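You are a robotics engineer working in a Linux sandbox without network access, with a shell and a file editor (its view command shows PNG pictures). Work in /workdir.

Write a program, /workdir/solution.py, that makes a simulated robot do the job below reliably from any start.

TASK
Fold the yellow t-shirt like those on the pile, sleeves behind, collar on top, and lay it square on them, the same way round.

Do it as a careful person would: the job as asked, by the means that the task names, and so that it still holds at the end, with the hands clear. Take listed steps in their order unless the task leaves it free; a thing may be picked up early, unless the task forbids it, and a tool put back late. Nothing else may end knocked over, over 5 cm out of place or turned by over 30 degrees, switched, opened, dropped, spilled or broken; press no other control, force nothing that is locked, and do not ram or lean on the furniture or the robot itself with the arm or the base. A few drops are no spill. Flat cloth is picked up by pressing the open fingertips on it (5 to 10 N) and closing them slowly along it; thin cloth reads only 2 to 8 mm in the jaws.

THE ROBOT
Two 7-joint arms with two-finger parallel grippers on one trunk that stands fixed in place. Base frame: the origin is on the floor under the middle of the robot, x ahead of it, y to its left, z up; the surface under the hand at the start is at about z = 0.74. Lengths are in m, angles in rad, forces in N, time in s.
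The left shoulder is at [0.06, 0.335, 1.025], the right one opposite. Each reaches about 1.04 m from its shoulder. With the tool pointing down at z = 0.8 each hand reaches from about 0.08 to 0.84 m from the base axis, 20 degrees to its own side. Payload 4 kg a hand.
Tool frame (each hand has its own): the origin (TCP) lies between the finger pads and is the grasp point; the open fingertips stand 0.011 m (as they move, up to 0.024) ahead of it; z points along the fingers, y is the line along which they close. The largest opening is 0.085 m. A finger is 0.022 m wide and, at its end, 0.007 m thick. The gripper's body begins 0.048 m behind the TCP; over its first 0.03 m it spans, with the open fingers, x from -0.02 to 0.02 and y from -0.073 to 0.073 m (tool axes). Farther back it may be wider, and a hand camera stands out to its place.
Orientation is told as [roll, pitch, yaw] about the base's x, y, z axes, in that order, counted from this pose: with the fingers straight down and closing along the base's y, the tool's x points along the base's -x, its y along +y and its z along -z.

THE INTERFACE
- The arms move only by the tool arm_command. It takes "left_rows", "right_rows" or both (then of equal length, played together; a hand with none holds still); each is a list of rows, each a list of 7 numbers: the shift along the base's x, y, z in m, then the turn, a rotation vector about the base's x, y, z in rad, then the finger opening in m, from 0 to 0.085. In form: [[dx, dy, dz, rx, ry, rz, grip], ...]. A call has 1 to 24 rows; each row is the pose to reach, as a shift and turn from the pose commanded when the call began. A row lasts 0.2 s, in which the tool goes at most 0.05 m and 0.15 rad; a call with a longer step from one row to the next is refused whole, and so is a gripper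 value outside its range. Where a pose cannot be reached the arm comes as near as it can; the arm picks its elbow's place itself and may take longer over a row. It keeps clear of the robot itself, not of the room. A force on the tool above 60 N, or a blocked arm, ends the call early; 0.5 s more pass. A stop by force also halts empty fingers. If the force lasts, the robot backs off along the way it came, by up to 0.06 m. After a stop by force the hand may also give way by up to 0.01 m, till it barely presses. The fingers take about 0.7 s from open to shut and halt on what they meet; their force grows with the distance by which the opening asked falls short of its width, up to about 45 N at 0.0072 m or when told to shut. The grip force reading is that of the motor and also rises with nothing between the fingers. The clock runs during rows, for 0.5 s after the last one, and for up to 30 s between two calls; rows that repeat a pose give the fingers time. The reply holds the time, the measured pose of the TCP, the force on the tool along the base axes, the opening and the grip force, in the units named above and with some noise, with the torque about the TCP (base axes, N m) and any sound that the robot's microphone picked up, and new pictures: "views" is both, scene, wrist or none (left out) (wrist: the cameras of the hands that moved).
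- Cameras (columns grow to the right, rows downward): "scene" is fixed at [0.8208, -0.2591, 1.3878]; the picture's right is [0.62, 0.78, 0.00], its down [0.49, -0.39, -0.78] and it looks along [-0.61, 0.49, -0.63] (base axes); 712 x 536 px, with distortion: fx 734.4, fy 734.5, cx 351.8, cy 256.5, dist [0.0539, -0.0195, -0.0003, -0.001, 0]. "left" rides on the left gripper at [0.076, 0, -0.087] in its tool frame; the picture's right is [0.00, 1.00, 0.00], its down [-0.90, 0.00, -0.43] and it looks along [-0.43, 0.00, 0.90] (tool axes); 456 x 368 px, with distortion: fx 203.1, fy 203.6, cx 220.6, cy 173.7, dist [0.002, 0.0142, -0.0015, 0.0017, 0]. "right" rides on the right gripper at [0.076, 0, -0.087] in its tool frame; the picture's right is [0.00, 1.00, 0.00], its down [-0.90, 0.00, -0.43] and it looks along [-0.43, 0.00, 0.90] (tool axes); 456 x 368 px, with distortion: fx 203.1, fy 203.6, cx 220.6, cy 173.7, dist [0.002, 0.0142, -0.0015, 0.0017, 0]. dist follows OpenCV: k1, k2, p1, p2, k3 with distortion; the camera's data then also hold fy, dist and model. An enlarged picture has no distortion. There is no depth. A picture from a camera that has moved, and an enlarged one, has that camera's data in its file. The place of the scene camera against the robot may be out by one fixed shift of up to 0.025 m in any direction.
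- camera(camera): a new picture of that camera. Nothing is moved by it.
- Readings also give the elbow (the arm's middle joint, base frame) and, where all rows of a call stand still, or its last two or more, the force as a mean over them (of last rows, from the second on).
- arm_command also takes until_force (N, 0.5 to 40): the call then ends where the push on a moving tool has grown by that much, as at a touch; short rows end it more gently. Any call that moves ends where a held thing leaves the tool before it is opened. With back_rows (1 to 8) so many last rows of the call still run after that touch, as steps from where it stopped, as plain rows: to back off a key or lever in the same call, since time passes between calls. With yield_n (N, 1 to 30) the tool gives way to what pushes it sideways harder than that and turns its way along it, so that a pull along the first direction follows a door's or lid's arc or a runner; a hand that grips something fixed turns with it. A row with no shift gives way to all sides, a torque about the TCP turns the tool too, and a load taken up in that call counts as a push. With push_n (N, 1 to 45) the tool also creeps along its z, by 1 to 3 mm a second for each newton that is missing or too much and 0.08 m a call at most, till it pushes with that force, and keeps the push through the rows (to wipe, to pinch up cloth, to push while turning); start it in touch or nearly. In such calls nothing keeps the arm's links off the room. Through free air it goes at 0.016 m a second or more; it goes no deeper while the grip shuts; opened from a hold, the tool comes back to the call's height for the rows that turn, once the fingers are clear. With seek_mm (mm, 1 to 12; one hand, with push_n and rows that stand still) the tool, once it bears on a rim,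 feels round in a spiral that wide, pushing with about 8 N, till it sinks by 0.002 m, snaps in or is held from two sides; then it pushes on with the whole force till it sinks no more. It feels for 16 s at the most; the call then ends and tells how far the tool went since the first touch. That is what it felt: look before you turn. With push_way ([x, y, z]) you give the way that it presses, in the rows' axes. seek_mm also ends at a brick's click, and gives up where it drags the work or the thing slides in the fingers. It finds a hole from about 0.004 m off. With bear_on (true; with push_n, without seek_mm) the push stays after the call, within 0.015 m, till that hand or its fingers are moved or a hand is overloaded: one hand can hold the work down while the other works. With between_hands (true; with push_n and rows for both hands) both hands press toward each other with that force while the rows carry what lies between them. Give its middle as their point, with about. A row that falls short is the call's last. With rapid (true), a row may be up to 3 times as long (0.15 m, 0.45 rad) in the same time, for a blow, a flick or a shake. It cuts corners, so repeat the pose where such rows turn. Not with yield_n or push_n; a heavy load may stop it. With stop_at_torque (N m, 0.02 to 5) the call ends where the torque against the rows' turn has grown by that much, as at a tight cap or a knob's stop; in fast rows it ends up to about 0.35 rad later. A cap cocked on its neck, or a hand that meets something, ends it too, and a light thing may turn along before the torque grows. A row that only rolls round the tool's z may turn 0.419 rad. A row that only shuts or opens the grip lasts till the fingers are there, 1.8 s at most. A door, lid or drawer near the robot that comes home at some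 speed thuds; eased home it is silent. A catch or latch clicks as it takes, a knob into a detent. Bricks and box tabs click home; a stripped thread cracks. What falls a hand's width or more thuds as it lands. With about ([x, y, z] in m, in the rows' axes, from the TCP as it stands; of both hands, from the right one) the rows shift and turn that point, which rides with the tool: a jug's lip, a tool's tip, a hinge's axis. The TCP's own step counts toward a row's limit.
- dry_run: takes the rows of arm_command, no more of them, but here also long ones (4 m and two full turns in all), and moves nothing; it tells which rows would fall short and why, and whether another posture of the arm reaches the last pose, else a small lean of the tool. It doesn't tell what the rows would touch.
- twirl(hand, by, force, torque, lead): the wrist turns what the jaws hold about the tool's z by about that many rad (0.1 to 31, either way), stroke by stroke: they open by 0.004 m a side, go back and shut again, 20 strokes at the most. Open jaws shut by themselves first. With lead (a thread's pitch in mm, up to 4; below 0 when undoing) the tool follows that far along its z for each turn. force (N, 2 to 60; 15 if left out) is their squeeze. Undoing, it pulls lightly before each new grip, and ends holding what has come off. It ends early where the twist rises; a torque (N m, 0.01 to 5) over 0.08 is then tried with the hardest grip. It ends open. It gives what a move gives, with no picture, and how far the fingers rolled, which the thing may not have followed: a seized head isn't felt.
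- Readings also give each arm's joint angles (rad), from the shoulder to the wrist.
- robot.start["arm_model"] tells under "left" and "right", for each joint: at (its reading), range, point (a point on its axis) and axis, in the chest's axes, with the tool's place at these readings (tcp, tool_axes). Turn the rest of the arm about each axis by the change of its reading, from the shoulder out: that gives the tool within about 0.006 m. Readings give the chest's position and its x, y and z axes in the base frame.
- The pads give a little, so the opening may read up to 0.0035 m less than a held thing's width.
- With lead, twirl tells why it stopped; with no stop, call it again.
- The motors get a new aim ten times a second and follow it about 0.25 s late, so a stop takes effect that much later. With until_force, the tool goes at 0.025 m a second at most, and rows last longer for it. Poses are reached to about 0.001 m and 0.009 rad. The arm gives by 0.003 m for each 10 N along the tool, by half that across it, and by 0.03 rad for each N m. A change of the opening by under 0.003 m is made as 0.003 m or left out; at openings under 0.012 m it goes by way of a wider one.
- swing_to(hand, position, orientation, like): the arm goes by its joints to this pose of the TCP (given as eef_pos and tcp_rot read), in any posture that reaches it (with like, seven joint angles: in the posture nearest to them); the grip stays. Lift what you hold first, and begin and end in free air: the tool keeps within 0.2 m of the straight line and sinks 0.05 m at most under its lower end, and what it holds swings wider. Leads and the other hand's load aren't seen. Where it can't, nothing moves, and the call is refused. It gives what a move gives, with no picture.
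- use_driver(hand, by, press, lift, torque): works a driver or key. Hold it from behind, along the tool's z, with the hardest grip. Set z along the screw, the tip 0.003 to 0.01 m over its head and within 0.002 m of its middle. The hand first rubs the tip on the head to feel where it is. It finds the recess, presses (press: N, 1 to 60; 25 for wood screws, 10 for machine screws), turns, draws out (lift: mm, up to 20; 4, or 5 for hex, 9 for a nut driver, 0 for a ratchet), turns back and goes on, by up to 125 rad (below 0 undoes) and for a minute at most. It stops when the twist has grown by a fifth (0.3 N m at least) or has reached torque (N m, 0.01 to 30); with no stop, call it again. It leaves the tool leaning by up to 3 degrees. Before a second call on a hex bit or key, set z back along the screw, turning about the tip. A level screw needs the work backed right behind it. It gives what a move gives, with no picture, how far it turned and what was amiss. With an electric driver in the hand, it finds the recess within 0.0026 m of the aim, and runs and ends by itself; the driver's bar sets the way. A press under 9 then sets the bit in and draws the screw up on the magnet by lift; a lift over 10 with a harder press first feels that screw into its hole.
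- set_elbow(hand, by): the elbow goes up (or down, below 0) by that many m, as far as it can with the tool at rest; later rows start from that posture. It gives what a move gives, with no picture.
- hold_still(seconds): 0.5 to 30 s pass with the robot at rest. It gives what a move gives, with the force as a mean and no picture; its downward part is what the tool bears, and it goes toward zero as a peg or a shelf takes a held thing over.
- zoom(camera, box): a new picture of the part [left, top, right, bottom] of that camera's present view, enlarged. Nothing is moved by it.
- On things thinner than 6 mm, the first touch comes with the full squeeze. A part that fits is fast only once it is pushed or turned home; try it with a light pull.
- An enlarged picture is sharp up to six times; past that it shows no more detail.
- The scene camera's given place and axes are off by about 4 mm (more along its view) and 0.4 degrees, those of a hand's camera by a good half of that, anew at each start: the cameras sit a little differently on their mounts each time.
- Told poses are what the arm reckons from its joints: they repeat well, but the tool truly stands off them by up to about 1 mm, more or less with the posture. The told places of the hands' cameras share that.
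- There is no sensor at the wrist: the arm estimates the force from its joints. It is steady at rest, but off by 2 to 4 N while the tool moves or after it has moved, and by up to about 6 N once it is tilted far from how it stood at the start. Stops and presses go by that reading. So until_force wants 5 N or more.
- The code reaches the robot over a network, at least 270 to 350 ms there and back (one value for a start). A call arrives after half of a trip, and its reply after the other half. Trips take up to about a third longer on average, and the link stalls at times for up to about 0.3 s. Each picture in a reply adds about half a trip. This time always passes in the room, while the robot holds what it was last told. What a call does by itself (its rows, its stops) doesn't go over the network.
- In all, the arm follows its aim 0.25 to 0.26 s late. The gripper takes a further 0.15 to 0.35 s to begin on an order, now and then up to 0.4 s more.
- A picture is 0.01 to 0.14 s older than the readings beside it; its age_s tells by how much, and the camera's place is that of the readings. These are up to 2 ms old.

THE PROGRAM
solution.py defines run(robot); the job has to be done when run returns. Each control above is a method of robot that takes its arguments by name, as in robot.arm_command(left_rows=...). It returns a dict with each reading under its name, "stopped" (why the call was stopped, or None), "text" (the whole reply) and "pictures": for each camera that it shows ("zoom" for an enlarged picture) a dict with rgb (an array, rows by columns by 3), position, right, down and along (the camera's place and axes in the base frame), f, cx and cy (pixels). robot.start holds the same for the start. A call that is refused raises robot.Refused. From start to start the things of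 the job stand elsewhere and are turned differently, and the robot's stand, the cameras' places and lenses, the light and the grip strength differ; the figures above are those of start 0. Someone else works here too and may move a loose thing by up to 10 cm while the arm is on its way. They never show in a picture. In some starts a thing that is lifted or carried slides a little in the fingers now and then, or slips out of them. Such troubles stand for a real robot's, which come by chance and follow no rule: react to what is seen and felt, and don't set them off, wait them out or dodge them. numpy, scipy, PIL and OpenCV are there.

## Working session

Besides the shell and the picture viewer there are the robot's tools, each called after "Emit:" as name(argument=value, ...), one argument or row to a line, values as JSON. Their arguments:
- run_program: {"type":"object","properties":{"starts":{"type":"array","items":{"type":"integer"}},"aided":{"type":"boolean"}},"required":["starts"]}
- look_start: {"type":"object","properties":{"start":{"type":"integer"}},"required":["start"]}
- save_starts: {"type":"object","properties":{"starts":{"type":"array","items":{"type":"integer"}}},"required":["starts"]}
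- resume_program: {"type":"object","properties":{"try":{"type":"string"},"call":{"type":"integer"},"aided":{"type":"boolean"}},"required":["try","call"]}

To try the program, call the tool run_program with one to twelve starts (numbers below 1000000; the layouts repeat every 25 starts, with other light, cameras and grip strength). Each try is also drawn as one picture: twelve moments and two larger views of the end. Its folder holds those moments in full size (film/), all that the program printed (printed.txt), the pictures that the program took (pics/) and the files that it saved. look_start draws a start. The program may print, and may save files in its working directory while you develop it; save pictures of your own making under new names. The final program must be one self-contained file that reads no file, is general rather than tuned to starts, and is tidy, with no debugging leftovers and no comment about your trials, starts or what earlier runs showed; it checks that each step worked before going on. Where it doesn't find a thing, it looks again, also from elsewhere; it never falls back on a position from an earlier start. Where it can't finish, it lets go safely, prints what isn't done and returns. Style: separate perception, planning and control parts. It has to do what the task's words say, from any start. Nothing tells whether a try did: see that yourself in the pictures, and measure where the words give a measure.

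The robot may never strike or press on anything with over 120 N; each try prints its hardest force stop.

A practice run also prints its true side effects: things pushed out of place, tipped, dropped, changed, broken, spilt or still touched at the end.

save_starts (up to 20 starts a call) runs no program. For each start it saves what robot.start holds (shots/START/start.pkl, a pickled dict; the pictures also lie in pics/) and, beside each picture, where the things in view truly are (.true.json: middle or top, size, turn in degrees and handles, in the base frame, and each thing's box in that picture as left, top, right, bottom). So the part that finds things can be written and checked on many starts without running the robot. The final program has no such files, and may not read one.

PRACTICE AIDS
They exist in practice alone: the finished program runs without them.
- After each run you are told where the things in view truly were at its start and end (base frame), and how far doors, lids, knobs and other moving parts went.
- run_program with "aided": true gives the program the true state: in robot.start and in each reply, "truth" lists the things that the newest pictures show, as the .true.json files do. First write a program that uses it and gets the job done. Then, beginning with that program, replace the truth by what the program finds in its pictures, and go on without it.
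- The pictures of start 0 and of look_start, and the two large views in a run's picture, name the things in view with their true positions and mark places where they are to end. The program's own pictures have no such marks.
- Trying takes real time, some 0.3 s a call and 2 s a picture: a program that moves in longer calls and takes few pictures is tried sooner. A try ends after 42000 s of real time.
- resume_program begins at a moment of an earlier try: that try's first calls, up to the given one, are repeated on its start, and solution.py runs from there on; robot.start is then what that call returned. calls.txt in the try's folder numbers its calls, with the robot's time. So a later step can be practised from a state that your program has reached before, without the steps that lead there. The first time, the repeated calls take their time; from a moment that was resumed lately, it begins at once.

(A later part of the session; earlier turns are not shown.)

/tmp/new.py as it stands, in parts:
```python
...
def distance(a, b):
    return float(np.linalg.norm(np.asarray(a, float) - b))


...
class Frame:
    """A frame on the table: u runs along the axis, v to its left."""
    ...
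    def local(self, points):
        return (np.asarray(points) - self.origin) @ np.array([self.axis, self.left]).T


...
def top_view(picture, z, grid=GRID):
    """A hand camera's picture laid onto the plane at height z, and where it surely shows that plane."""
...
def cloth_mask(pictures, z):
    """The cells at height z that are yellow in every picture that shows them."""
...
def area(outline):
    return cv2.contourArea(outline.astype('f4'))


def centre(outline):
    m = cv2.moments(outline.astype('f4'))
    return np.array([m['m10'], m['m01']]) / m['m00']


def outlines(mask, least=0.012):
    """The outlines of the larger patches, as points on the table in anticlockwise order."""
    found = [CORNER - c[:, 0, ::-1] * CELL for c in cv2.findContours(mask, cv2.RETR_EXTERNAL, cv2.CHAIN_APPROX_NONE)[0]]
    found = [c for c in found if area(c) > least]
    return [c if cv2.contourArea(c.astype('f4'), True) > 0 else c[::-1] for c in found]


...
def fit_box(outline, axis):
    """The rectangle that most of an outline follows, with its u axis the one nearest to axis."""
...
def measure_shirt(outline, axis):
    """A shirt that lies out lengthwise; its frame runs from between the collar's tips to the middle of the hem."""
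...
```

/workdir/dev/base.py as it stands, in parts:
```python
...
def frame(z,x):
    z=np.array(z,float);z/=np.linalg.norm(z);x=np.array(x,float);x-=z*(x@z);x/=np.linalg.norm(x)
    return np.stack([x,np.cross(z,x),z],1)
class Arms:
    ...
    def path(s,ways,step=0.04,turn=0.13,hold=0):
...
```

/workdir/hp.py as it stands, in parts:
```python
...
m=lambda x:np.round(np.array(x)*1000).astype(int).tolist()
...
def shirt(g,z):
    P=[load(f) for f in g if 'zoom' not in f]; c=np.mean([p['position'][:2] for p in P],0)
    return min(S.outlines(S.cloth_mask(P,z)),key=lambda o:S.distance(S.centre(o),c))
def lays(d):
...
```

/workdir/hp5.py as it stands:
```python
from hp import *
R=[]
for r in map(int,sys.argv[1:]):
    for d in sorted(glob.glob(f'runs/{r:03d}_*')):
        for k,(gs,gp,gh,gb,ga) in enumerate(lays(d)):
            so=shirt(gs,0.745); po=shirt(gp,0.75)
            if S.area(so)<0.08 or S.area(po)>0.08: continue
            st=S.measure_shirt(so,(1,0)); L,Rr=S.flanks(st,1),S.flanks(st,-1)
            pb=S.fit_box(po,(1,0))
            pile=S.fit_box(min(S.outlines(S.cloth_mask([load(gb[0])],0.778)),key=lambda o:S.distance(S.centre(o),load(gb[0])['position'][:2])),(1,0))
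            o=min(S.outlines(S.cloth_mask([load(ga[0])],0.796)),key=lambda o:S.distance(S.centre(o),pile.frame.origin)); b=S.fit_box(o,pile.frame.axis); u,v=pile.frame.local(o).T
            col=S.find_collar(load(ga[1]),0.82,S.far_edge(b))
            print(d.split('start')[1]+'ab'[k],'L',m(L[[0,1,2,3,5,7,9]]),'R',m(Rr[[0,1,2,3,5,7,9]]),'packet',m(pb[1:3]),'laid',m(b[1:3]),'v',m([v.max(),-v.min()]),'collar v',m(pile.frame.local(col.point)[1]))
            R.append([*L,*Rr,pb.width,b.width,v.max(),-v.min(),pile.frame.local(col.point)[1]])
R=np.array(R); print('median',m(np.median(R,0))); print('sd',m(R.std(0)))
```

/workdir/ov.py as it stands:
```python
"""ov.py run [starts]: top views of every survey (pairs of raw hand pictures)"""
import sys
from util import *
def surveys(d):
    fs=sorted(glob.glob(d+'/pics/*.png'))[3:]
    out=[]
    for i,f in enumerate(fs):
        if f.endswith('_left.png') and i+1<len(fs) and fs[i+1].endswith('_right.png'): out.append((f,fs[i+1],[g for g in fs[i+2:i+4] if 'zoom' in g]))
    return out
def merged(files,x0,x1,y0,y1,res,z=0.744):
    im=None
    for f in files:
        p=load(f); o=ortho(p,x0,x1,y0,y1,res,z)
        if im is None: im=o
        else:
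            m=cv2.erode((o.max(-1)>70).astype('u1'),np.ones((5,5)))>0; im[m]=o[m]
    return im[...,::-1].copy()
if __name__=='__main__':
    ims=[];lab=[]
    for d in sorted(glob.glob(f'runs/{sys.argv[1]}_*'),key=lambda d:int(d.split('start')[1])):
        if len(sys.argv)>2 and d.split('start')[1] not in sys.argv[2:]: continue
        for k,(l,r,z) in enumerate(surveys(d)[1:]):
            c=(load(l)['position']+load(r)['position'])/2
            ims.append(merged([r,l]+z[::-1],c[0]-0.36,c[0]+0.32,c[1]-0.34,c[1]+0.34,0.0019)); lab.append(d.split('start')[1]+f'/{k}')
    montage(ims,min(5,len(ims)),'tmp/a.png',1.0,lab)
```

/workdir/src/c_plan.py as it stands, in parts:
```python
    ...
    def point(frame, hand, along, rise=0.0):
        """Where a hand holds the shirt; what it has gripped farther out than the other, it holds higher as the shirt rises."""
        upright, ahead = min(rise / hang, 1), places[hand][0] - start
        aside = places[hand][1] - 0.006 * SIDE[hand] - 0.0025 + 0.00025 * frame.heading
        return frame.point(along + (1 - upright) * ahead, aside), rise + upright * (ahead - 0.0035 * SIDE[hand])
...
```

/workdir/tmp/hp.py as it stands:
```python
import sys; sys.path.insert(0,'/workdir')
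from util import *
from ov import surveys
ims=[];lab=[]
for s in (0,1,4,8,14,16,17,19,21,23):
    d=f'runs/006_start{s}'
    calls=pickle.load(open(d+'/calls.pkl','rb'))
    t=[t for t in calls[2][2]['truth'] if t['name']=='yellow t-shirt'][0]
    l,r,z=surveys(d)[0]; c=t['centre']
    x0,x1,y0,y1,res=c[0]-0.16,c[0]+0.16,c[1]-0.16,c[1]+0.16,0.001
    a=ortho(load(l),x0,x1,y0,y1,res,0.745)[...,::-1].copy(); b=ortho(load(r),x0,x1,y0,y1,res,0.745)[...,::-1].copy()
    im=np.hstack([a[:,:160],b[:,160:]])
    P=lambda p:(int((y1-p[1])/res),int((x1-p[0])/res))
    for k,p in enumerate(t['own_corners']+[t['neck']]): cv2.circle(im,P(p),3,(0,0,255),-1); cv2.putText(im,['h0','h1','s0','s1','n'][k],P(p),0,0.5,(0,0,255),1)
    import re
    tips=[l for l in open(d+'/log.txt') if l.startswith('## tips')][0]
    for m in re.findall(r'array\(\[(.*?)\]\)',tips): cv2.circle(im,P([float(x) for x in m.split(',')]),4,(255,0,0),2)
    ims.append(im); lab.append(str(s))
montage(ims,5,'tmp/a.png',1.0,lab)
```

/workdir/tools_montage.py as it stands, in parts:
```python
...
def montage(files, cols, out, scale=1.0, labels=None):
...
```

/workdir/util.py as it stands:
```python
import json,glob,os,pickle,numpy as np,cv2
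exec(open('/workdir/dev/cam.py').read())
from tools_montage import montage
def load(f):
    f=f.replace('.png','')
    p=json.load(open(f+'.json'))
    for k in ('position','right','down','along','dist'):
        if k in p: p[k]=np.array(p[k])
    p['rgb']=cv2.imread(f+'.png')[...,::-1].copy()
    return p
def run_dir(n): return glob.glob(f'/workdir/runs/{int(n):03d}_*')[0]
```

View /workdir/tmp/b.png

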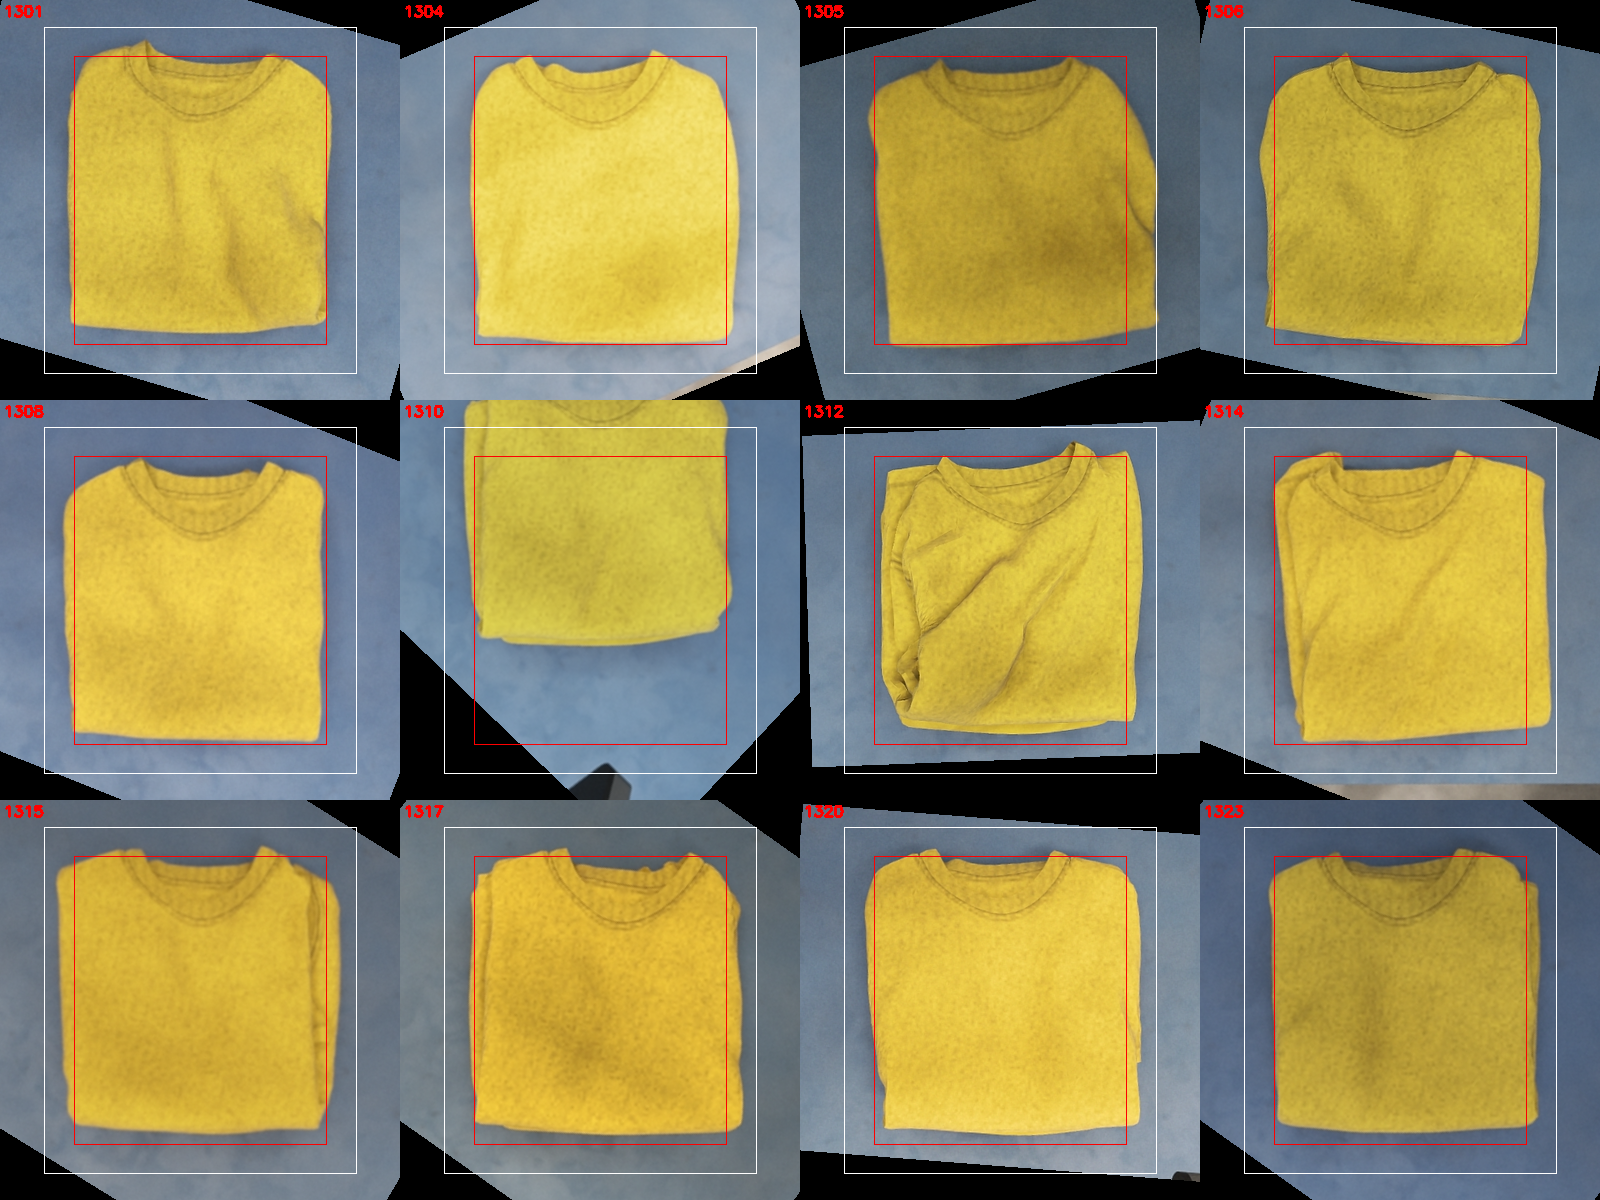

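View /workdir/tmp/a.png

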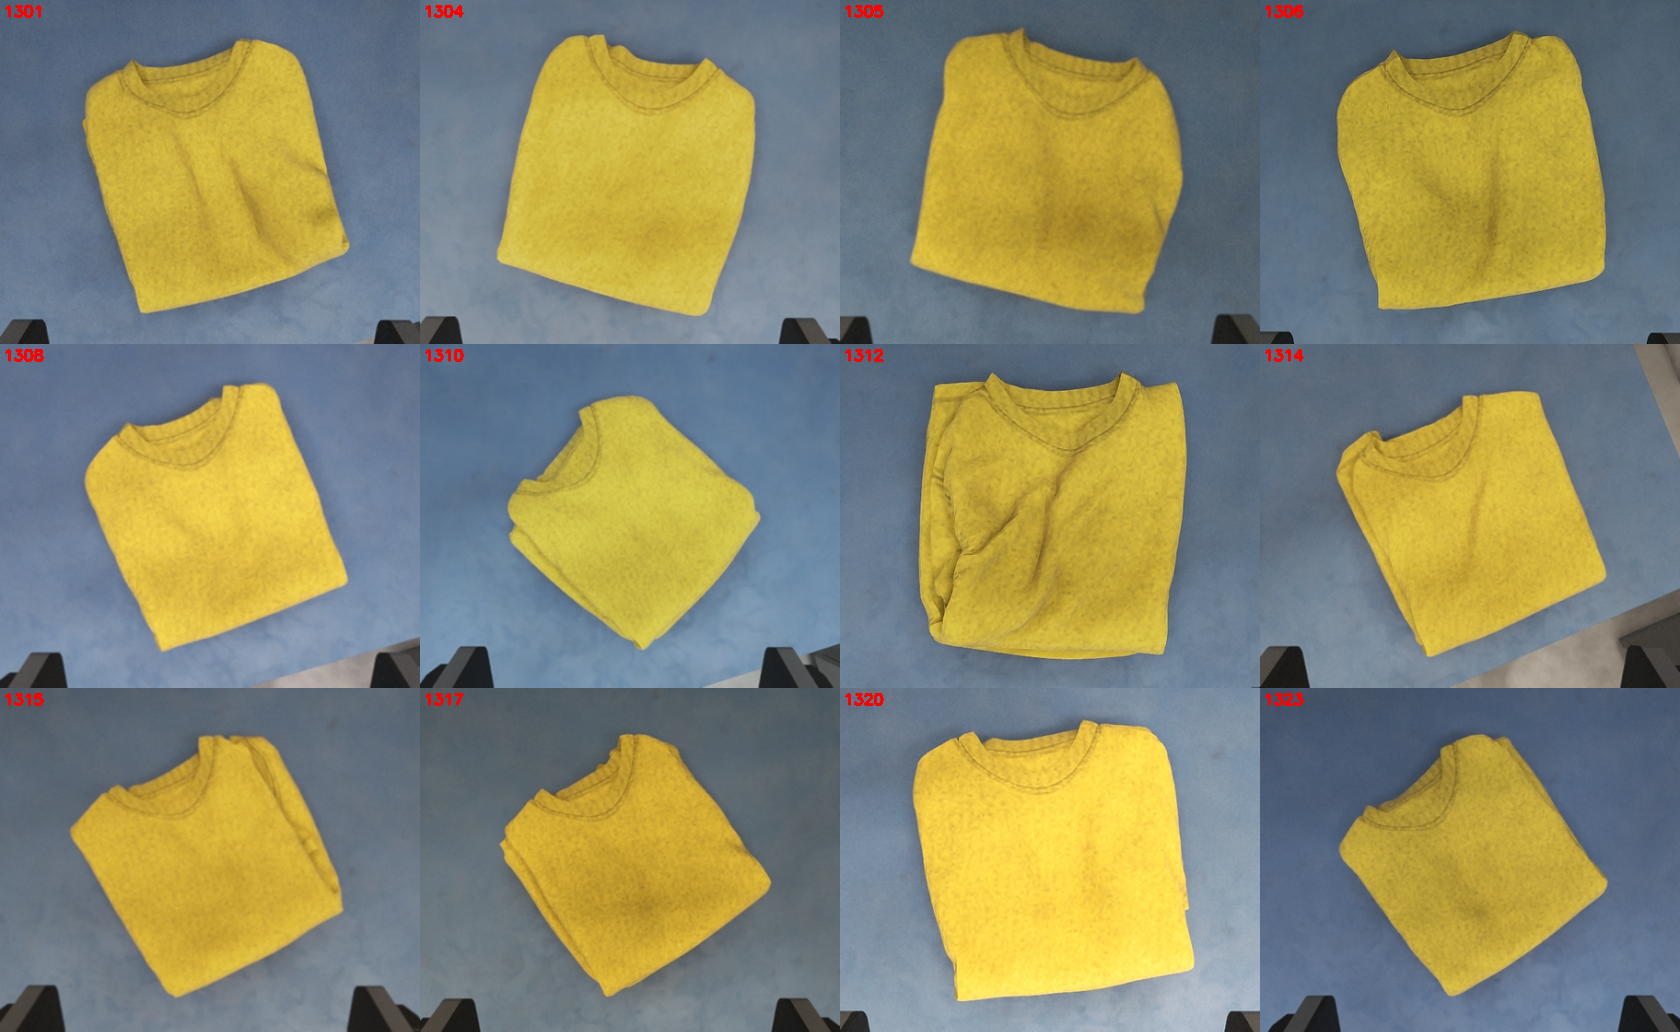

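```bash
cd /workdir && sed -i 's/^for r in (29,30):/for r in map(int,sys.argv[1:]):/' hp5.py && python hp5.py 31; python hp5.py 29 30 | tail -2; python - <<'EOF'
import sys; sys.argv=['x']
sys.path.insert(0,'/workdir')
from hp import *
for r in (30,31):
  W=[]
  for d in sorted(glob.glob(f'runs/{r:03d}_*')):
    f=sorted(glob.glob(d+'/pics/*_zoom.png'))[0]; n=int(os.path.basename(f)[:3]); p=load(d+f'/pics/{n-1:03d}_right.png')
    o=min(S.outlines(S.cloth_mask([p],0.778)),key=lambda o:S.distance(S.centre(o),p['position'][:2])); b=S.fit_box(o,(1,0))
    W.append([*b[1:3],*np.ptp(b.frame.local(o),axis=0)])
  print(r,'pile box, ext',m(np.median(W,0)))
EOF
```

```text
1301a L [97, 94, 93, 95, 99, 100, 106] R [115, 115, 114, 113, 112, 108, 103] packet [230, 216] laid [232, 218] v [113, 110] collar v 1
1305a L [104, 102, 100, 101, 99, 103, 101] R [136, 130, 126, 120, 115, 107, 101] packet [230, 222] laid [232, 230] v [112, 132] collar v -13
1306a L [123, 119, 110, 108, 106, 102, 101] R [109, 107, 104, 102, 102, 103, 101] packet [229, 220] laid [230, 230] v [120, 119] collar v -4
1308a L [102, 103, 101, 100, 100, 99, 97] R [100, 99, 97, 97, 100, 100, 99] packet [230, 210] laid [226, 216] v [116, 104] collar v -2
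1310a L [96, 95, 96, 98, 99, 99, 103] R [115, 117, 112, 112, 106, 104, 99] packet [226, 215] laid [230, 219] v [115, 111] collar v -1
1312a L [112, 111, 109, 107, 106, 105, 104] R [91, 91, 90, 92, 95, 98, 103] packet [231, 209] laid [231, 219] v [102, 120] collar v -15
1314a L [97, 97, 97, 97, 99, 101, 101] R [110, 109, 104, 103, 102, 100, 98] packet [234, 210] laid [232, 223] v [106, 126] collar v -3
1315a L [119, 115, 112, 109, 110, 109, 108] R [78, 80, 82, 83, 93, 102, 107] packet [230, 224] laid [231, 235] v [122, 119] collar v -4
1317a L [101, 102, 103, 105, 109, 113, 113] R [101, 105, 102, 103, 109, 111, 114] packet [236, 226] laid [232, 229] v [112, 122] collar v -18
1320a L [107, 104, 100, 100, 101, 102, 100] R [118, 118, 116, 114, 109, 105, 98] packet [230, 215] laid [229, 229] v [116, 119] collar v -1
1323a L [103, 101, 99, 101, 104, 104, 104] R [107, 107, 103, 103, 102, 104, 104] packet [228, 214] laid [230, 223] v [111, 118] collar v 0
median [103, 102, 100, 101, 101, 101, 102, 102, 103, 103, 109, 107, 104, 103, 103, 102, 102, 104, 102, 101, 215, 223, 113, 119, -3]
sd [9, 8, 6, 4, 4, 4, 4, 4, 4, 4, 14, 13, 12, 10, 9, 7, 5, 4, 4, 4, 6, 6, 5, 7, 6]
median [108, 106, 105, 104, 104, 104, 104, 104, 103, 102, 104, 102, 100, 98, 100, 101, 102, 103, 101, 102, 211, 217, 115, 115, 0]
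sd [9, 8, 7, 6, 6, 5, 5, 4, 3, 3, 12, 12, 11, 9, 7, 7, 5, 4, 3, 4, 9, 11, 22, 10, 13]Traceback (most recent call last):
  File "<stdin>", line 7, in <module>
  File "/workdir/util.py", line 6, in load
    p=json.load(open(f+'.json'))
                ~~~~^^^^^^^^^^^
FileNotFoundError: [Errno 2] No such file or directory: 'runs/030_start1209/pics/009_right.json'
```

```bash
cd /workdir && cat > hp7.py <<'EOF'
from hp import *
import sv
ims=[];lab=[]
for d in sorted(glob.glob(f'runs/{int(sys.argv[1]):03d}_*')):
    for gs,gp,gh,gb,ga in lays(d):
        so=shirt(gs,0.745); st=S.measure_shirt(so,(1,0))
        if S.area(so)<0.08: continue
        F=S.Frame(st.frame.point(0.24,0),st.frame.axis); k=0.001
        g=-(np.moveaxis(np.indices((520,290)),0,-1)-[260,145])*k
        im=S.top_view(load(gs[0]),0.747,F.origin+g@np.array([F.axis,F.left]))[0][...,::-1].astype('u1').copy()
        for c in (145-101,145+101): cv2.line(im,(c,0),(c,519),(0,0,255),1)
        F=S.fit_box(shirt(gp,0.75),F.axis).frame
        g=-(np.moveaxis(np.indices((290,290)),0,-1)-145)*k
        im2=S.top_view(load(gp[0]),0.752,F.origin+g@np.array([F.axis,F.left]))[0][...,::-1].astype('u1').copy()
        for c in (145-101,145+101): cv2.line(im2,(c,0),(c,519),(0,0,255),1)
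        ims.append(np.vstack([im,im2])); lab.append(d.split('start')[1])
montage(ims,6,'tmp/a.png',1.0,lab)
EOF
python hp7.py 31
```

```text
(no output)
```

View /workdir/tmp/a.png

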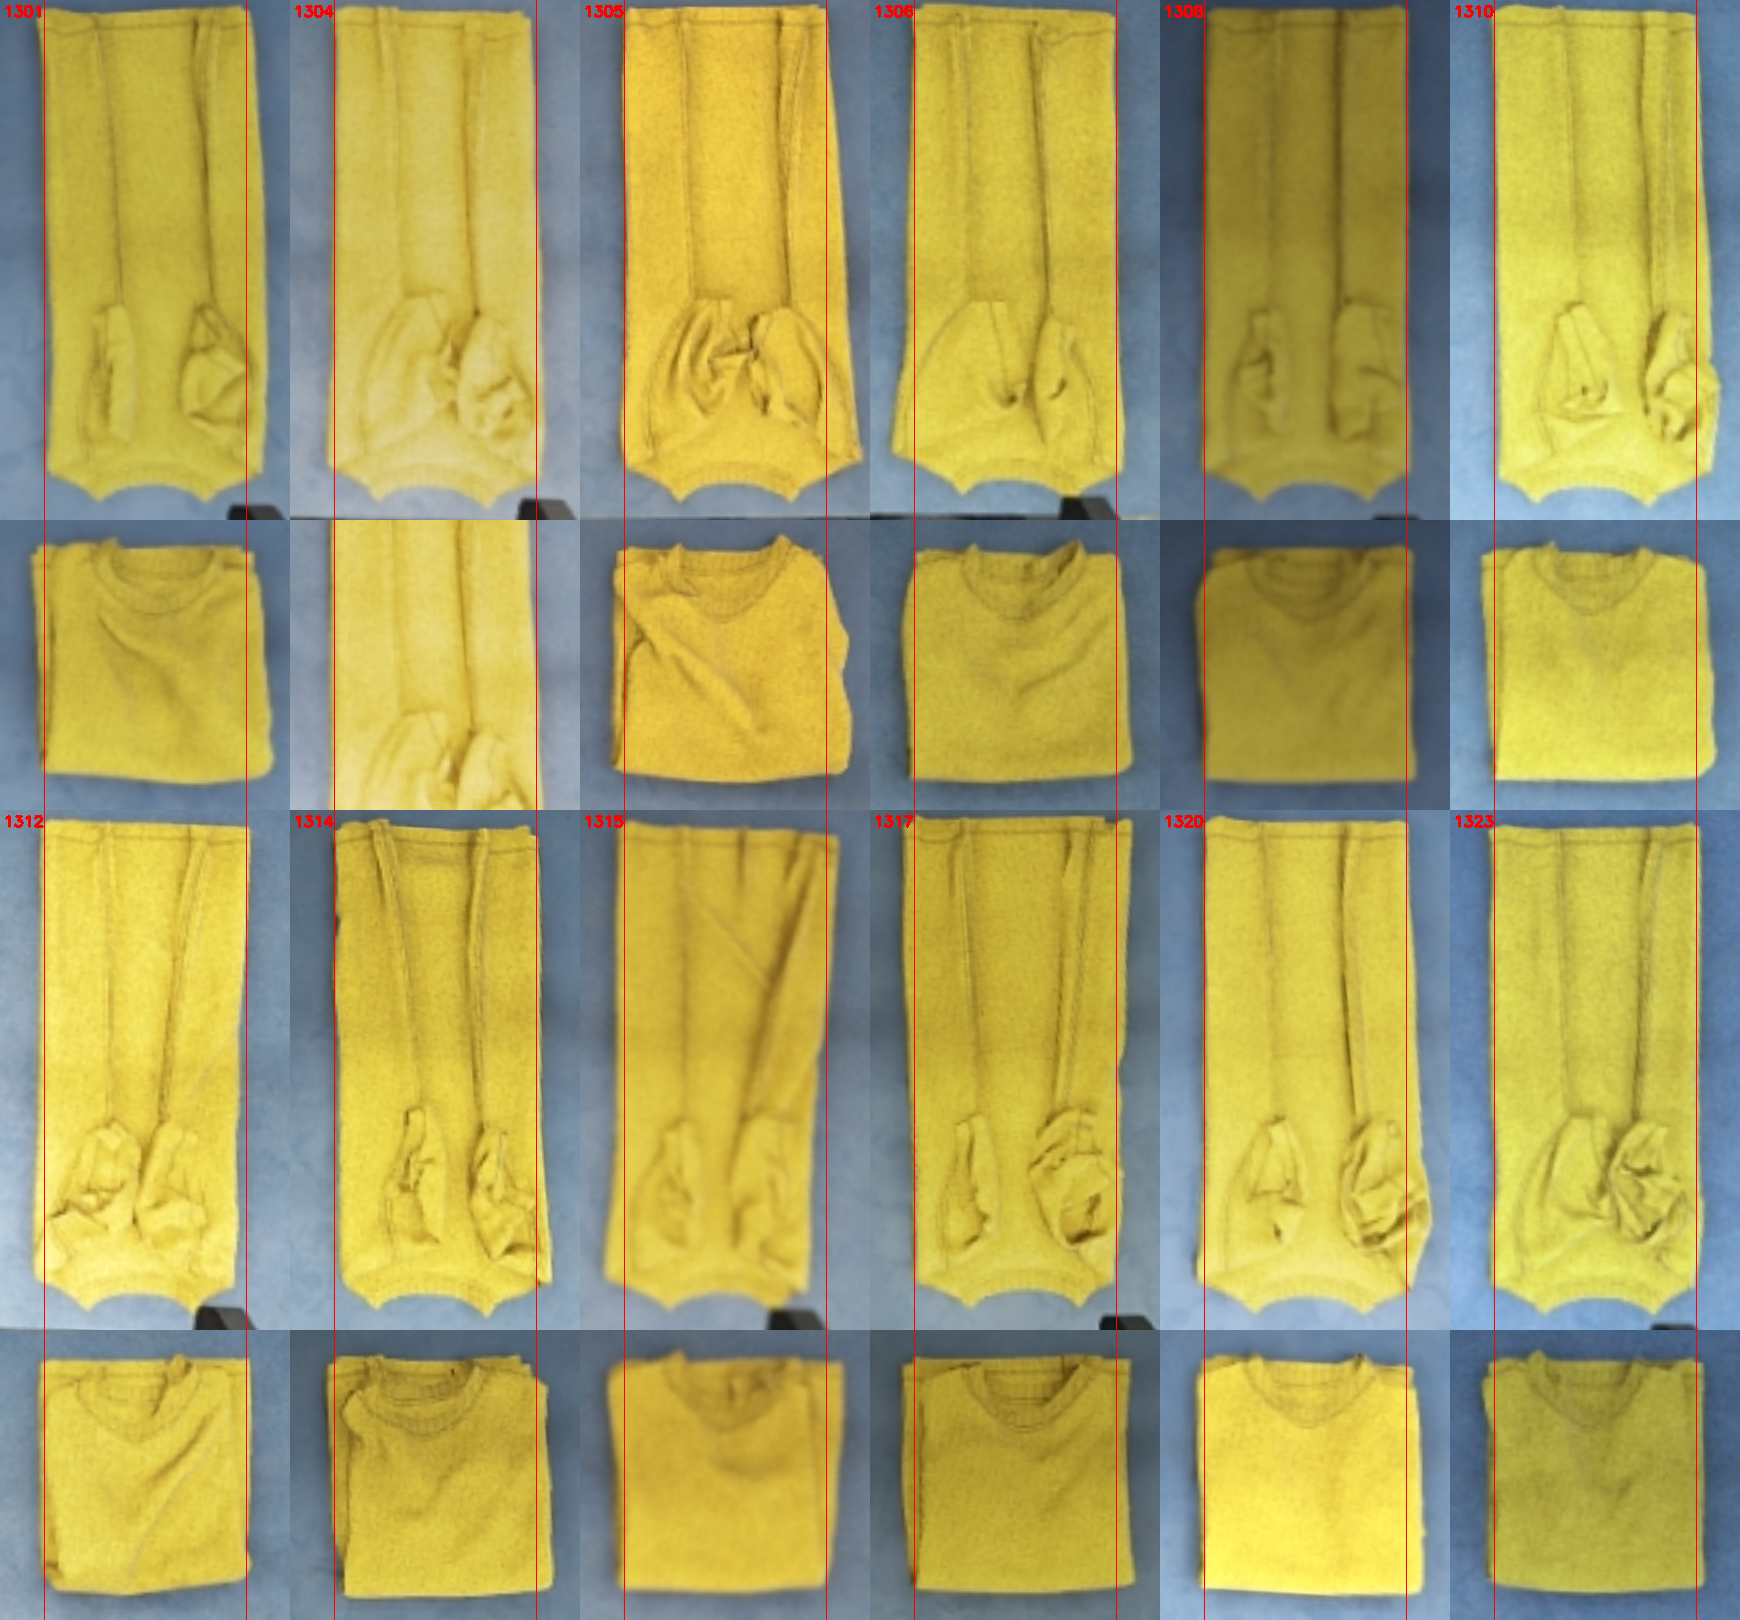

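```bash
cd /workdir; ls; ls src; wc -l src/* solution.py; grep -n "half" src/*.py | head -80
```

```text
ca.py
cal.py
cg.py
cl.py
cl2.py
ct.py
cv.py
dev
ev.py
ev2.py
fa.py
fv.py
gv.py
hf.py
hm.py
hp.py
hp2.py
hp3.py
hp4.py
hp5.py
hp6.py
hp7.py
hv.py
lg.py
lp.py
lt.py
m.py
mk.sh
mkfinal.py
mock.py
old
ov.py
pics
pr.py
ps.py
pv.py
qs.py
runs
rv.py
sf.py
sg.py
sh.py
shots
sl.py
solution.py
sq.py
src
st.py
start0
sv.py
th.py
tmp
tools_montage.py
tt.py
util.py
a_base.py
b_see.py
c_plan.py
d_arms.py
e_job.py
    69 src/a_base.py
   257 src/b_see.py
   358 src/c_plan.py
   205 src/d_arms.py
   469 src/e_job.py
  1326 solution.py
  2684 total
src/b_see.py:172:def recentred(shirt, half):
src/b_see.py:173:    """With its left side folded, a shirt's middle line meets the hem half the folded width from that side."""
src/b_see.py:174:    if not 2 * half + 0.035 < shirt.width < HEM_WIDTH - 0.035:
src/b_see.py:176:    hem = shirt.frame.point(shirt.length, shirt.width / 2 - half)
src/b_see.py:237:    for half, power, skew in product((40, 45, 50, 55, 60), (1.8, 2.2, 2.6), (-8, -4, 0, 4, 8)):
src/b_see.py:238:        curve = np.rint([25 + 40 * abs(s) ** power, 75 + half * s + skew * s * s]).astype(int).T
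src/b_see.py:255:    half = size * np.clip((np.ptp(pixels, axis=0) / size).max(), 0.2, 1.0) / 2
src/b_see.py:256:    middle = np.clip((pixels.min(0) + pixels.max(0)) / 2, half, size - half)
src/b_see.py:257:    return [int(x) for x in (*middle - half, *middle + half)]
src/c_plan.py:113:def abreast(middle, half, z, tilt=0):
src/c_plan.py:115:    points = {hand: np.add(middle, [0, SIDE[hand] * half]) for hand in HANDS}
src/c_plan.py:163:def plan_side_fold(shirt, same, half):
src/c_plan.py:164:    """Fold what stands out on one side over a line half the folded width from the middle."""
src/c_plan.py:169:        line = half + (0.001 if hand == same else 0.0125 - 0.0045 * side)
src/c_plan.py:193:def plan_half_fold(strip):
src/c_plan.py:277:    half = distance(*(fingertips(grip) for grip in grips.values())) / 2
src/c_plan.py:280:        return {hand: holding(hand, np.add(middle, [0, SIDE[hand] * half]), z, *angles) for hand, angles in (('left', (-60, 45)), ('right', (-80, -12)))}
src/c_plan.py:321:    for normal, half in sorted(sides, key=lambda side: -side[0] @ error):
src/c_plan.py:324:        ways = error @ normal > 0.01 and push_poses(frame.origin - way * half / (way @ normal), normal, shift)
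src/d_arms.py:200:        """Draw the hands apart until the cloth between them is taut; gives the half distance at which it barely is."""
src/e_job.py:194:        half = arms.pull_taut(top, 1.26, 0.26)
src/e_job.py:195:        arms.carry(abreast(top, half, 1.15, 9), abreast([site.near + 0.04, site.y], half, 0.78), abreast([site.near, site.y], half - 0.012, 0.765))
src/e_job.py:208:        half = arms.pull_taut(top, 1.27, HEM_WIDTH / 2 + 0.02)
src/e_job.py:212:        arms.carry(*(abreast([x, site.y], half, z, np.clip(60 * (z - 1.0), 0, 15)) for x, z in stations),
src/e_job.py:213:                   {**abreast([site.hem - 0.015, site.y], half, 0.752), 'step': 0.03})
src/e_job.py:285:        side, half = SIDE[same], self.pile.width / 2
src/e_job.py:287:            plan = plan_side_fold(shirt, same, half)
src/e_job.py:294:            shirt = recentred(measure_shirt(self.outline, shirt.frame.axis), half)
src/e_job.py:295:            offsets = flanks(shirt, side) - half
src/e_job.py:303:    def fold_in_half(self, strip):
src/e_job.py:310:            plan = plan_half_fold(strip)
src/e_job.py:438:        packet = self.fold_in_half(shirt)
```

```bash
cd /workdir; cat src/a_base.py src/b_see.py
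```

```text
"""Fold a crumpled t-shirt and lay it on the pile of folded ones."""
from collections import namedtuple
from contextlib import suppress
from itertools import product

import cv2
import numpy as np
from scipy.spatial.transform import Rotation

HANDS = ('left', 'right')
SIDE = {'left': 1, 'right': -1}
OTHER = {'left': 'right', 'right': 'left'}
SHOULDER = {hand: np.array([0.06, 0.335 * SIDE[hand], 1.025]) for hand in HANDS}
TABLE_Z, TABLE_DEPTH = 0.74, 0.70
SHIRT_LENGTH, HEM_WIDTH, COLLAR_WIDTH = 0.485, 0.345, 0.11
LAST_ATTEMPT, TIME_LIMIT = 780, 1100
def note(*a): pass


# ======================================================================== geometry

def unit(v):
    v = np.asarray(v, float)
    return v / max(np.linalg.norm(v), 1e-9)


def distance(a, b):
    return float(np.linalg.norm(np.asarray(a, float) - b))


def at(xy, z):
    return np.array([xy[0], xy[1], z], float)


def across(v):
    """The vector a quarter turn to the left of v."""
    return np.array([-v[1], v[0]])


def corners(frame, length, width):
    return np.array([frame.point(a * length / 2, b * width / 2) for a, b in ((1, 1), (-1, 1), (-1, -1), (1, -1))])


def heading(v):
    return float(np.degrees(np.arctan2(v[1], v[0])))


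def direction(degrees):
    return np.array([np.cos(np.radians(degrees)), np.sin(np.radians(degrees))])


def wrap(degrees):
    return (degrees + 180) % 360 - 180


class Frame:
    """A frame on the table: u runs along the axis, v to its left."""

    def __init__(self, origin, axis):
        self.origin, self.axis = np.asarray(origin, float), unit(axis)
        self.left = across(self.axis)
        self.heading = heading(self.axis)

    def point(self, u, v):
        return self.origin + u * self.axis + v * self.left

    def local(self, points):
        return (np.asarray(points) - self.origin) @ np.array([self.axis, self.left]).T


# ======================================================================== perception

CLEAR_COLLAR = 1.1
CELL = 0.002
CORNER = np.array([1.20, 0.90])
SHAPE = (550, 1050)
GRID = CORNER - np.moveaxis(np.indices(SHAPE), 0, -1) * CELL

Table = namedtuple('Table', 'front left')
Box = namedtuple('Box', 'frame length width fill')
Edge = namedtuple('Edge', 'left right inward flaw')
Shirt = namedtuple('Shirt', 'frame length width outline')
Collar = namedtuple('Collar', 'clarity point')


def project(picture, points):
    """Pixel columns and rows of base-frame points, and whether the gripper may hide them."""
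    d = np.asarray(points, float) - picture['position']
    depth = np.maximum(d @ picture['along'], 1e-3)
    x, y = d @ picture['right'] / depth, d @ picture['down'] / depth
    hidden = y > 0.10 + 0.5 * np.maximum(abs(x) - 0.6, 0)
    if 'dist' in picture:
        k1, k2, p1, p2, k3 = picture['dist']
        r2 = np.minimum(x * x + y * y, 3.0)
        g = 1 + r2 * (k1 + r2 * (k2 + r2 * k3))
        x, y = (x * g + 2 * p1 * x * y + p2 * (r2 + 2 * x * x),
                y * g + p1 * (r2 + 2 * y * y) + 2 * p2 * x * y)
    return picture['cx'] + picture['f'] * x, picture['cy'] + picture.get('fy', picture['f']) * y, hidden


def top_view(picture, z, grid=GRID):
    """A hand camera's picture laid onto the plane at height z, and where it surely shows that plane."""
    u, v, hidden = project(picture, np.dstack([grid, np.full(grid.shape[:2], z)]))
    rgb = cv2.remap(picture['rgb'], u.astype('f4'), v.astype('f4'), cv2.INTER_LINEAR).astype('f4')
    rows, columns = picture['rgb'].shape[:2]
    inside = (u > 1) & (u < columns - 2) & (v > 1) & (v < rows - 2)
    return rgb * inside[..., None], inside & ~hidden


def is_yellow(rgb):
    return np.minimum(rgb[..., 0], rgb[..., 1]) - rgb[..., 2] > np.minimum(0.25 * (rgb.max(-1) + 25), 42)


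def is_blue(rgb):
    return rgb[..., 2] > 1.25 * rgb[..., 0] + 10


def cloth_mask(pictures, z):
    """The cells at height z that are yellow in every picture that shows them."""
    yes, no = np.zeros(SHAPE, bool), np.zeros(SHAPE, bool)
    for picture in pictures:
        rgb, seen = top_view(picture, z)
        yellow = is_yellow(rgb)
        yes |= yellow
        no |= seen & ~yellow
    return cv2.morphologyEx((yes & ~no).astype('u1'), cv2.MORPH_OPEN, np.ones((3, 3)))


def area(outline):
    return cv2.contourArea(outline.astype('f4'))


def centre(outline):
    m = cv2.moments(outline.astype('f4'))
    return np.array([m['m10'], m['m01']]) / m['m00']


def outlines(mask, least=0.012):
    """The outlines of the larger patches, as points on the table in anticlockwise order."""
    found = [CORNER - c[:, 0, ::-1] * CELL for c in cv2.findContours(mask, cv2.RETR_EXTERNAL, cv2.CHAIN_APPROX_NONE)[0]]
    found = [c for c in found if area(c) > least]
    return [c if cv2.contourArea(c.astype('f4'), True) > 0 else c[::-1] for c in found]


def cut_off(outline, pictures, z):
    """The points of an outline that lie at the rim of what some pictures show."""
    points = np.column_stack([outline, np.full(len(outline), z)])
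    shown = np.zeros(len(outline), bool)
    for picture in pictures:
        pixels = np.array(project(picture, points)[:2]).T
        shown |= ((pixels > 4) & (pixels < np.array(picture['rgb'].shape[1::-1]) - 5)).all(1)
    return outline[~shown]


def find_table(pictures):
    """The front and left edges of the bluish top that surrounds the cloth."""
    top = np.zeros(SHAPE, 'u1')
    for picture in pictures:
        rgb, seen = top_view(picture, TABLE_Z)
        rgb = cv2.blur(rgb, (5, 5)) + 1
        cloth = is_yellow(rgb)
        gap = cv2.distanceTransform((~cloth).astype('u1'), cv2.DIST_L2, 3) * CELL
        around = seen & (gap > 0.02) & (gap < 0.05)
        if not around.any():
            continue
        blueness = np.log(rgb[..., 2] ** 2 / (rgb[..., 0] * rgb[..., 1]))
        top |= cloth | (blueness > np.median(blueness[around]) - 0.3) & (rgb[..., 2] > 0.55 * np.median(rgb[around][:, 2]))
    found = outlines(cv2.morphologyEx(top, cv2.MORPH_OPEN, np.ones((15, 15))), 0.3)
    if not found:
        return None
    x, y = max(found, key=area).T
    return Table(float(np.percentile(x, 10)), float(np.percentile(y, 95)))


def fit_box(outline, axis):
    """The rectangle that most of an outline follows, with its u axis the one nearest to axis."""
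    best = None
    for angle in heading(axis) + np.arange(-45, 45, 1.0):
        local = Frame((0, 0), direction(angle)).local(outline)
        low, high = np.percentile(local, [9, 91], axis=0)
        gaps = np.minimum(abs(local - low), abs(local - high)).min(1)
        cost = np.minimum(gaps, 0.012).mean()
        if best is None or cost < best[0]:
            best = cost, angle, low, high
    _, angle, low, high = best
    frame = Frame(Frame((0, 0), direction(angle)).point(*(low + high) / 2), direction(angle))
    length, width = high - low
    return Box(frame, length, width, area(outline) / np.prod(np.ptp(frame.local(outline), axis=0)))


def long_axis(outline):
    m = cv2.moments(outline.astype('f4'))
    return direction(np.degrees(np.arctan2(2 * m['mu11'], m['mu20'] - m['mu02'])) / 2)


def tip(outline, way, inset):
    """A point just inside the outline where it reaches farthest in a direction."""
    reach = outline @ way
    near = outline[reach > reach.max() - 0.005]
    side = np.median(near @ across(way))
    return way * (reach.max() - inset) + across(way) * side


def find_hem(outline, bias):
    """The edge most like a hem: straight, as wide, with square corners; one that does not face away from the robot has a bias against it."""
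    best = None
    count = len(outline)
    for angle in range(-180, 180, 4):
        out = direction(angle)
        first, last = (int(np.argmax(outline @ (out + side * 0.6 * across(out)))) for side in (-1, 1))
        right, left = outline[first], outline[last]
        width = distance(left, right)
        if not 0.22 < width < 0.41:
            continue
        frame = Frame((left + right) / 2, -across(left - right))
        local = frame.local(outline)
        along = local[np.arange(first, first + (last - first) % count + 1) % count]
        sides = [local[(start + step * np.arange(15, 45)) % count] for start, step in ((first, -1), (last, 1))]
        flaw = (2 * abs(along[:, 0]).mean() + np.mean([abs(abs(side[:, 1]) - width / 2).mean() for side in sides])
                + 0.25 * max(abs(width - HEM_WIDTH) - 0.02, 0) + bias * (abs(angle) > 48))
        if flaw < (best.flaw if best else 0.05):
            best = Edge(left, right, -frame.axis, flaw)
    return best


def measure_shirt(outline, axis):
    """A shirt that lies out lengthwise; its frame runs from between the collar's tips to the middle of the hem."""
    frame = Frame(centre(outline), axis)
    for _ in range(2):
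        u, v = frame.local(outline).T
        first = np.argmin(u)
        second = np.argmin(u + (abs(abs(v - v[first]) - COLLAR_WIDTH) > 0.03))
        neck = (outline[first] + outline[second]) / 2
        end = np.median(u[u > u.max() - 0.03])
        sides = v[abs(u - end + 0.05) < 0.03]
        hem = frame.point(end, (sides.max() + sides.min()) / 2)
        frame = Frame(neck, hem - neck)
    return Shirt(frame, distance(hem, neck), np.ptp(sides), outline)


def recentred(shirt, half):
    """With its left side folded, a shirt's middle line meets the hem half the folded width from that side."""
    if not 2 * half + 0.035 < shirt.width < HEM_WIDTH - 0.035:
        return shirt
    hem = shirt.frame.point(shirt.length, shirt.width / 2 - half)
    return shirt._replace(frame=Frame(shirt.frame.origin, hem - shirt.frame.origin))


def flanks(shirt, side):
    """How far one side stands off the middle line, at even steps from the shoulder to the hem."""
    u, v = shirt.frame.local(shirt.outline).T
    return np.array([(side * v)[abs(u - at_u) < 0.02].max(initial=0) for at_u in np.linspace(0.07, shirt.length - 0.03, 10)])


def lies_flat(shirt):
    """Whether a shirt shows its full length and width, with both sleeves out."""
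    sides = np.array([flanks(shirt, side) for side in (1, -1)])
    return (abs(shirt.length - SHIRT_LENGTH) < 0.03 and abs(sides[:, 5:] - HEM_WIDTH / 2).max() < 0.022
            and sides[:, :4].max(1).min() > HEM_WIDTH / 2 + 0.018 and area(shirt.outline) > 0.9 * SHIRT_LENGTH * HEM_WIDTH)


def overhang(outline, box):
    """How far an outline sticks out of a box."""
    return float((abs(box.frame.local(outline)) - (box.length / 2, box.width / 2)).max())


def far_edge(box):
    return Frame(box.frame.point(box.length / 2, 0), box.frame.axis)


def fault_of(outline, box, collar, model):
    """What keeps a folded shirt from being like a model; None if nothing does."""
    note('packet', *box[1:], overhang(outline, box), collar.clarity, box.frame.local(collar.point))
    if not all(-0.025 < excess < 0.038 for excess in (box.length - model.length, box.width - model.width)):
        return 'it is not of the size of the pile'
    if box.fill < 0.85 or overhang(outline, box) > 0.02:
        return 'it is not square'
    if collar.clarity < CLEAR_COLLAR or abs(box.frame.local(collar.point)[1]) > 0.033:
        return 'its collar does not show in the middle'
    return None


def has_moved(picture, outline, point):
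    """Whether a close picture shows table inside an outline, or cloth well outside it, around a point."""
    grid = np.asarray(point) + (np.moveaxis(np.indices((35, 35)), 0, -1) - 17) * 0.004
    rgb, seen = top_view(picture, TABLE_Z + 0.01, grid)
    contour = outline.astype('f4')
    depth = np.reshape([cv2.pointPolygonTest(contour, xy, True) for xy in grid.reshape(-1, 2).tolist()], seen.shape)
    wrong = seen & ((depth > 0.012) & is_blue(rgb) | (depth < -0.025) & is_yellow(rgb))
    note('moved', int(wrong.sum()), int(seen.sum()))
    return wrong.sum() > 12


def find_collar(picture, z, edge):
    """How clearly the deep neckline of a shirt's front shows at an edge whose frame points outward, and its lowest point."""
    grid = edge.origin + (np.moveaxis(np.indices((150, 260)), 0, -1) - 130) * 0.001 @ np.array([edge.axis, edge.left])
    rgb, _ = top_view(picture, z, grid)
    cloth = cv2.erode(is_yellow(rgb).astype('u1'), np.ones((11, 11))) > 0
    best = Collar(0.0, edge.origin)
    if cloth.mean() < 0.3:
        return best
    shade = np.log(rgb[..., 0] + rgb[..., 1] + 1)
    seams = cv2.GaussianBlur(shade, (0, 0), 4.0) - cv2.GaussianBlur(shade, (0, 0), 1.2)
    seams = np.clip(seams / (np.percentile(abs(seams[cloth]), 60) + 1e-6), -3, 3) * cloth
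    s = np.linspace(-1, 1, 60)
    for half, power, skew in product((40, 45, 50, 55, 60), (1.8, 2.2, 2.6), (-8, -4, 0, 4, 8)):
        curve = np.rint([25 + 40 * abs(s) ** power, 75 + half * s + skew * s * s]).astype(int).T
        pieces = np.array([seams[row:row + 60, column:column + 111] for row, column in curve]).reshape(6, 10, 60, 111).mean(1)
        clarity = np.sort(pieces, axis=0)[:4].mean(0)
        row, column = np.unravel_index(np.argmax(clarity), clarity.shape)
        if clarity[row, column] > best.clarity:
            best = Collar(float(clarity[row, column]), grid[25 + row, 75 + column])
    return best


def clearest(collars):
    return max(collars, key=lambda collar: collar.clarity)


def zoom_box(picture, points):
    """The part of a picture, in its own proportions, that shows some points."""
    pixels = np.array(project(picture, points)[:2]).T
    size = np.array(picture['rgb'].shape[1::-1])
    half = size * np.clip((np.ptp(pixels, axis=0) / size).max(), 0.2, 1.0) / 2
    middle = np.clip((pixels.min(0) + pixels.max(0)) / 2, half, size - half)
    return [int(x) for x in (*middle - half, *middle + half)]
```

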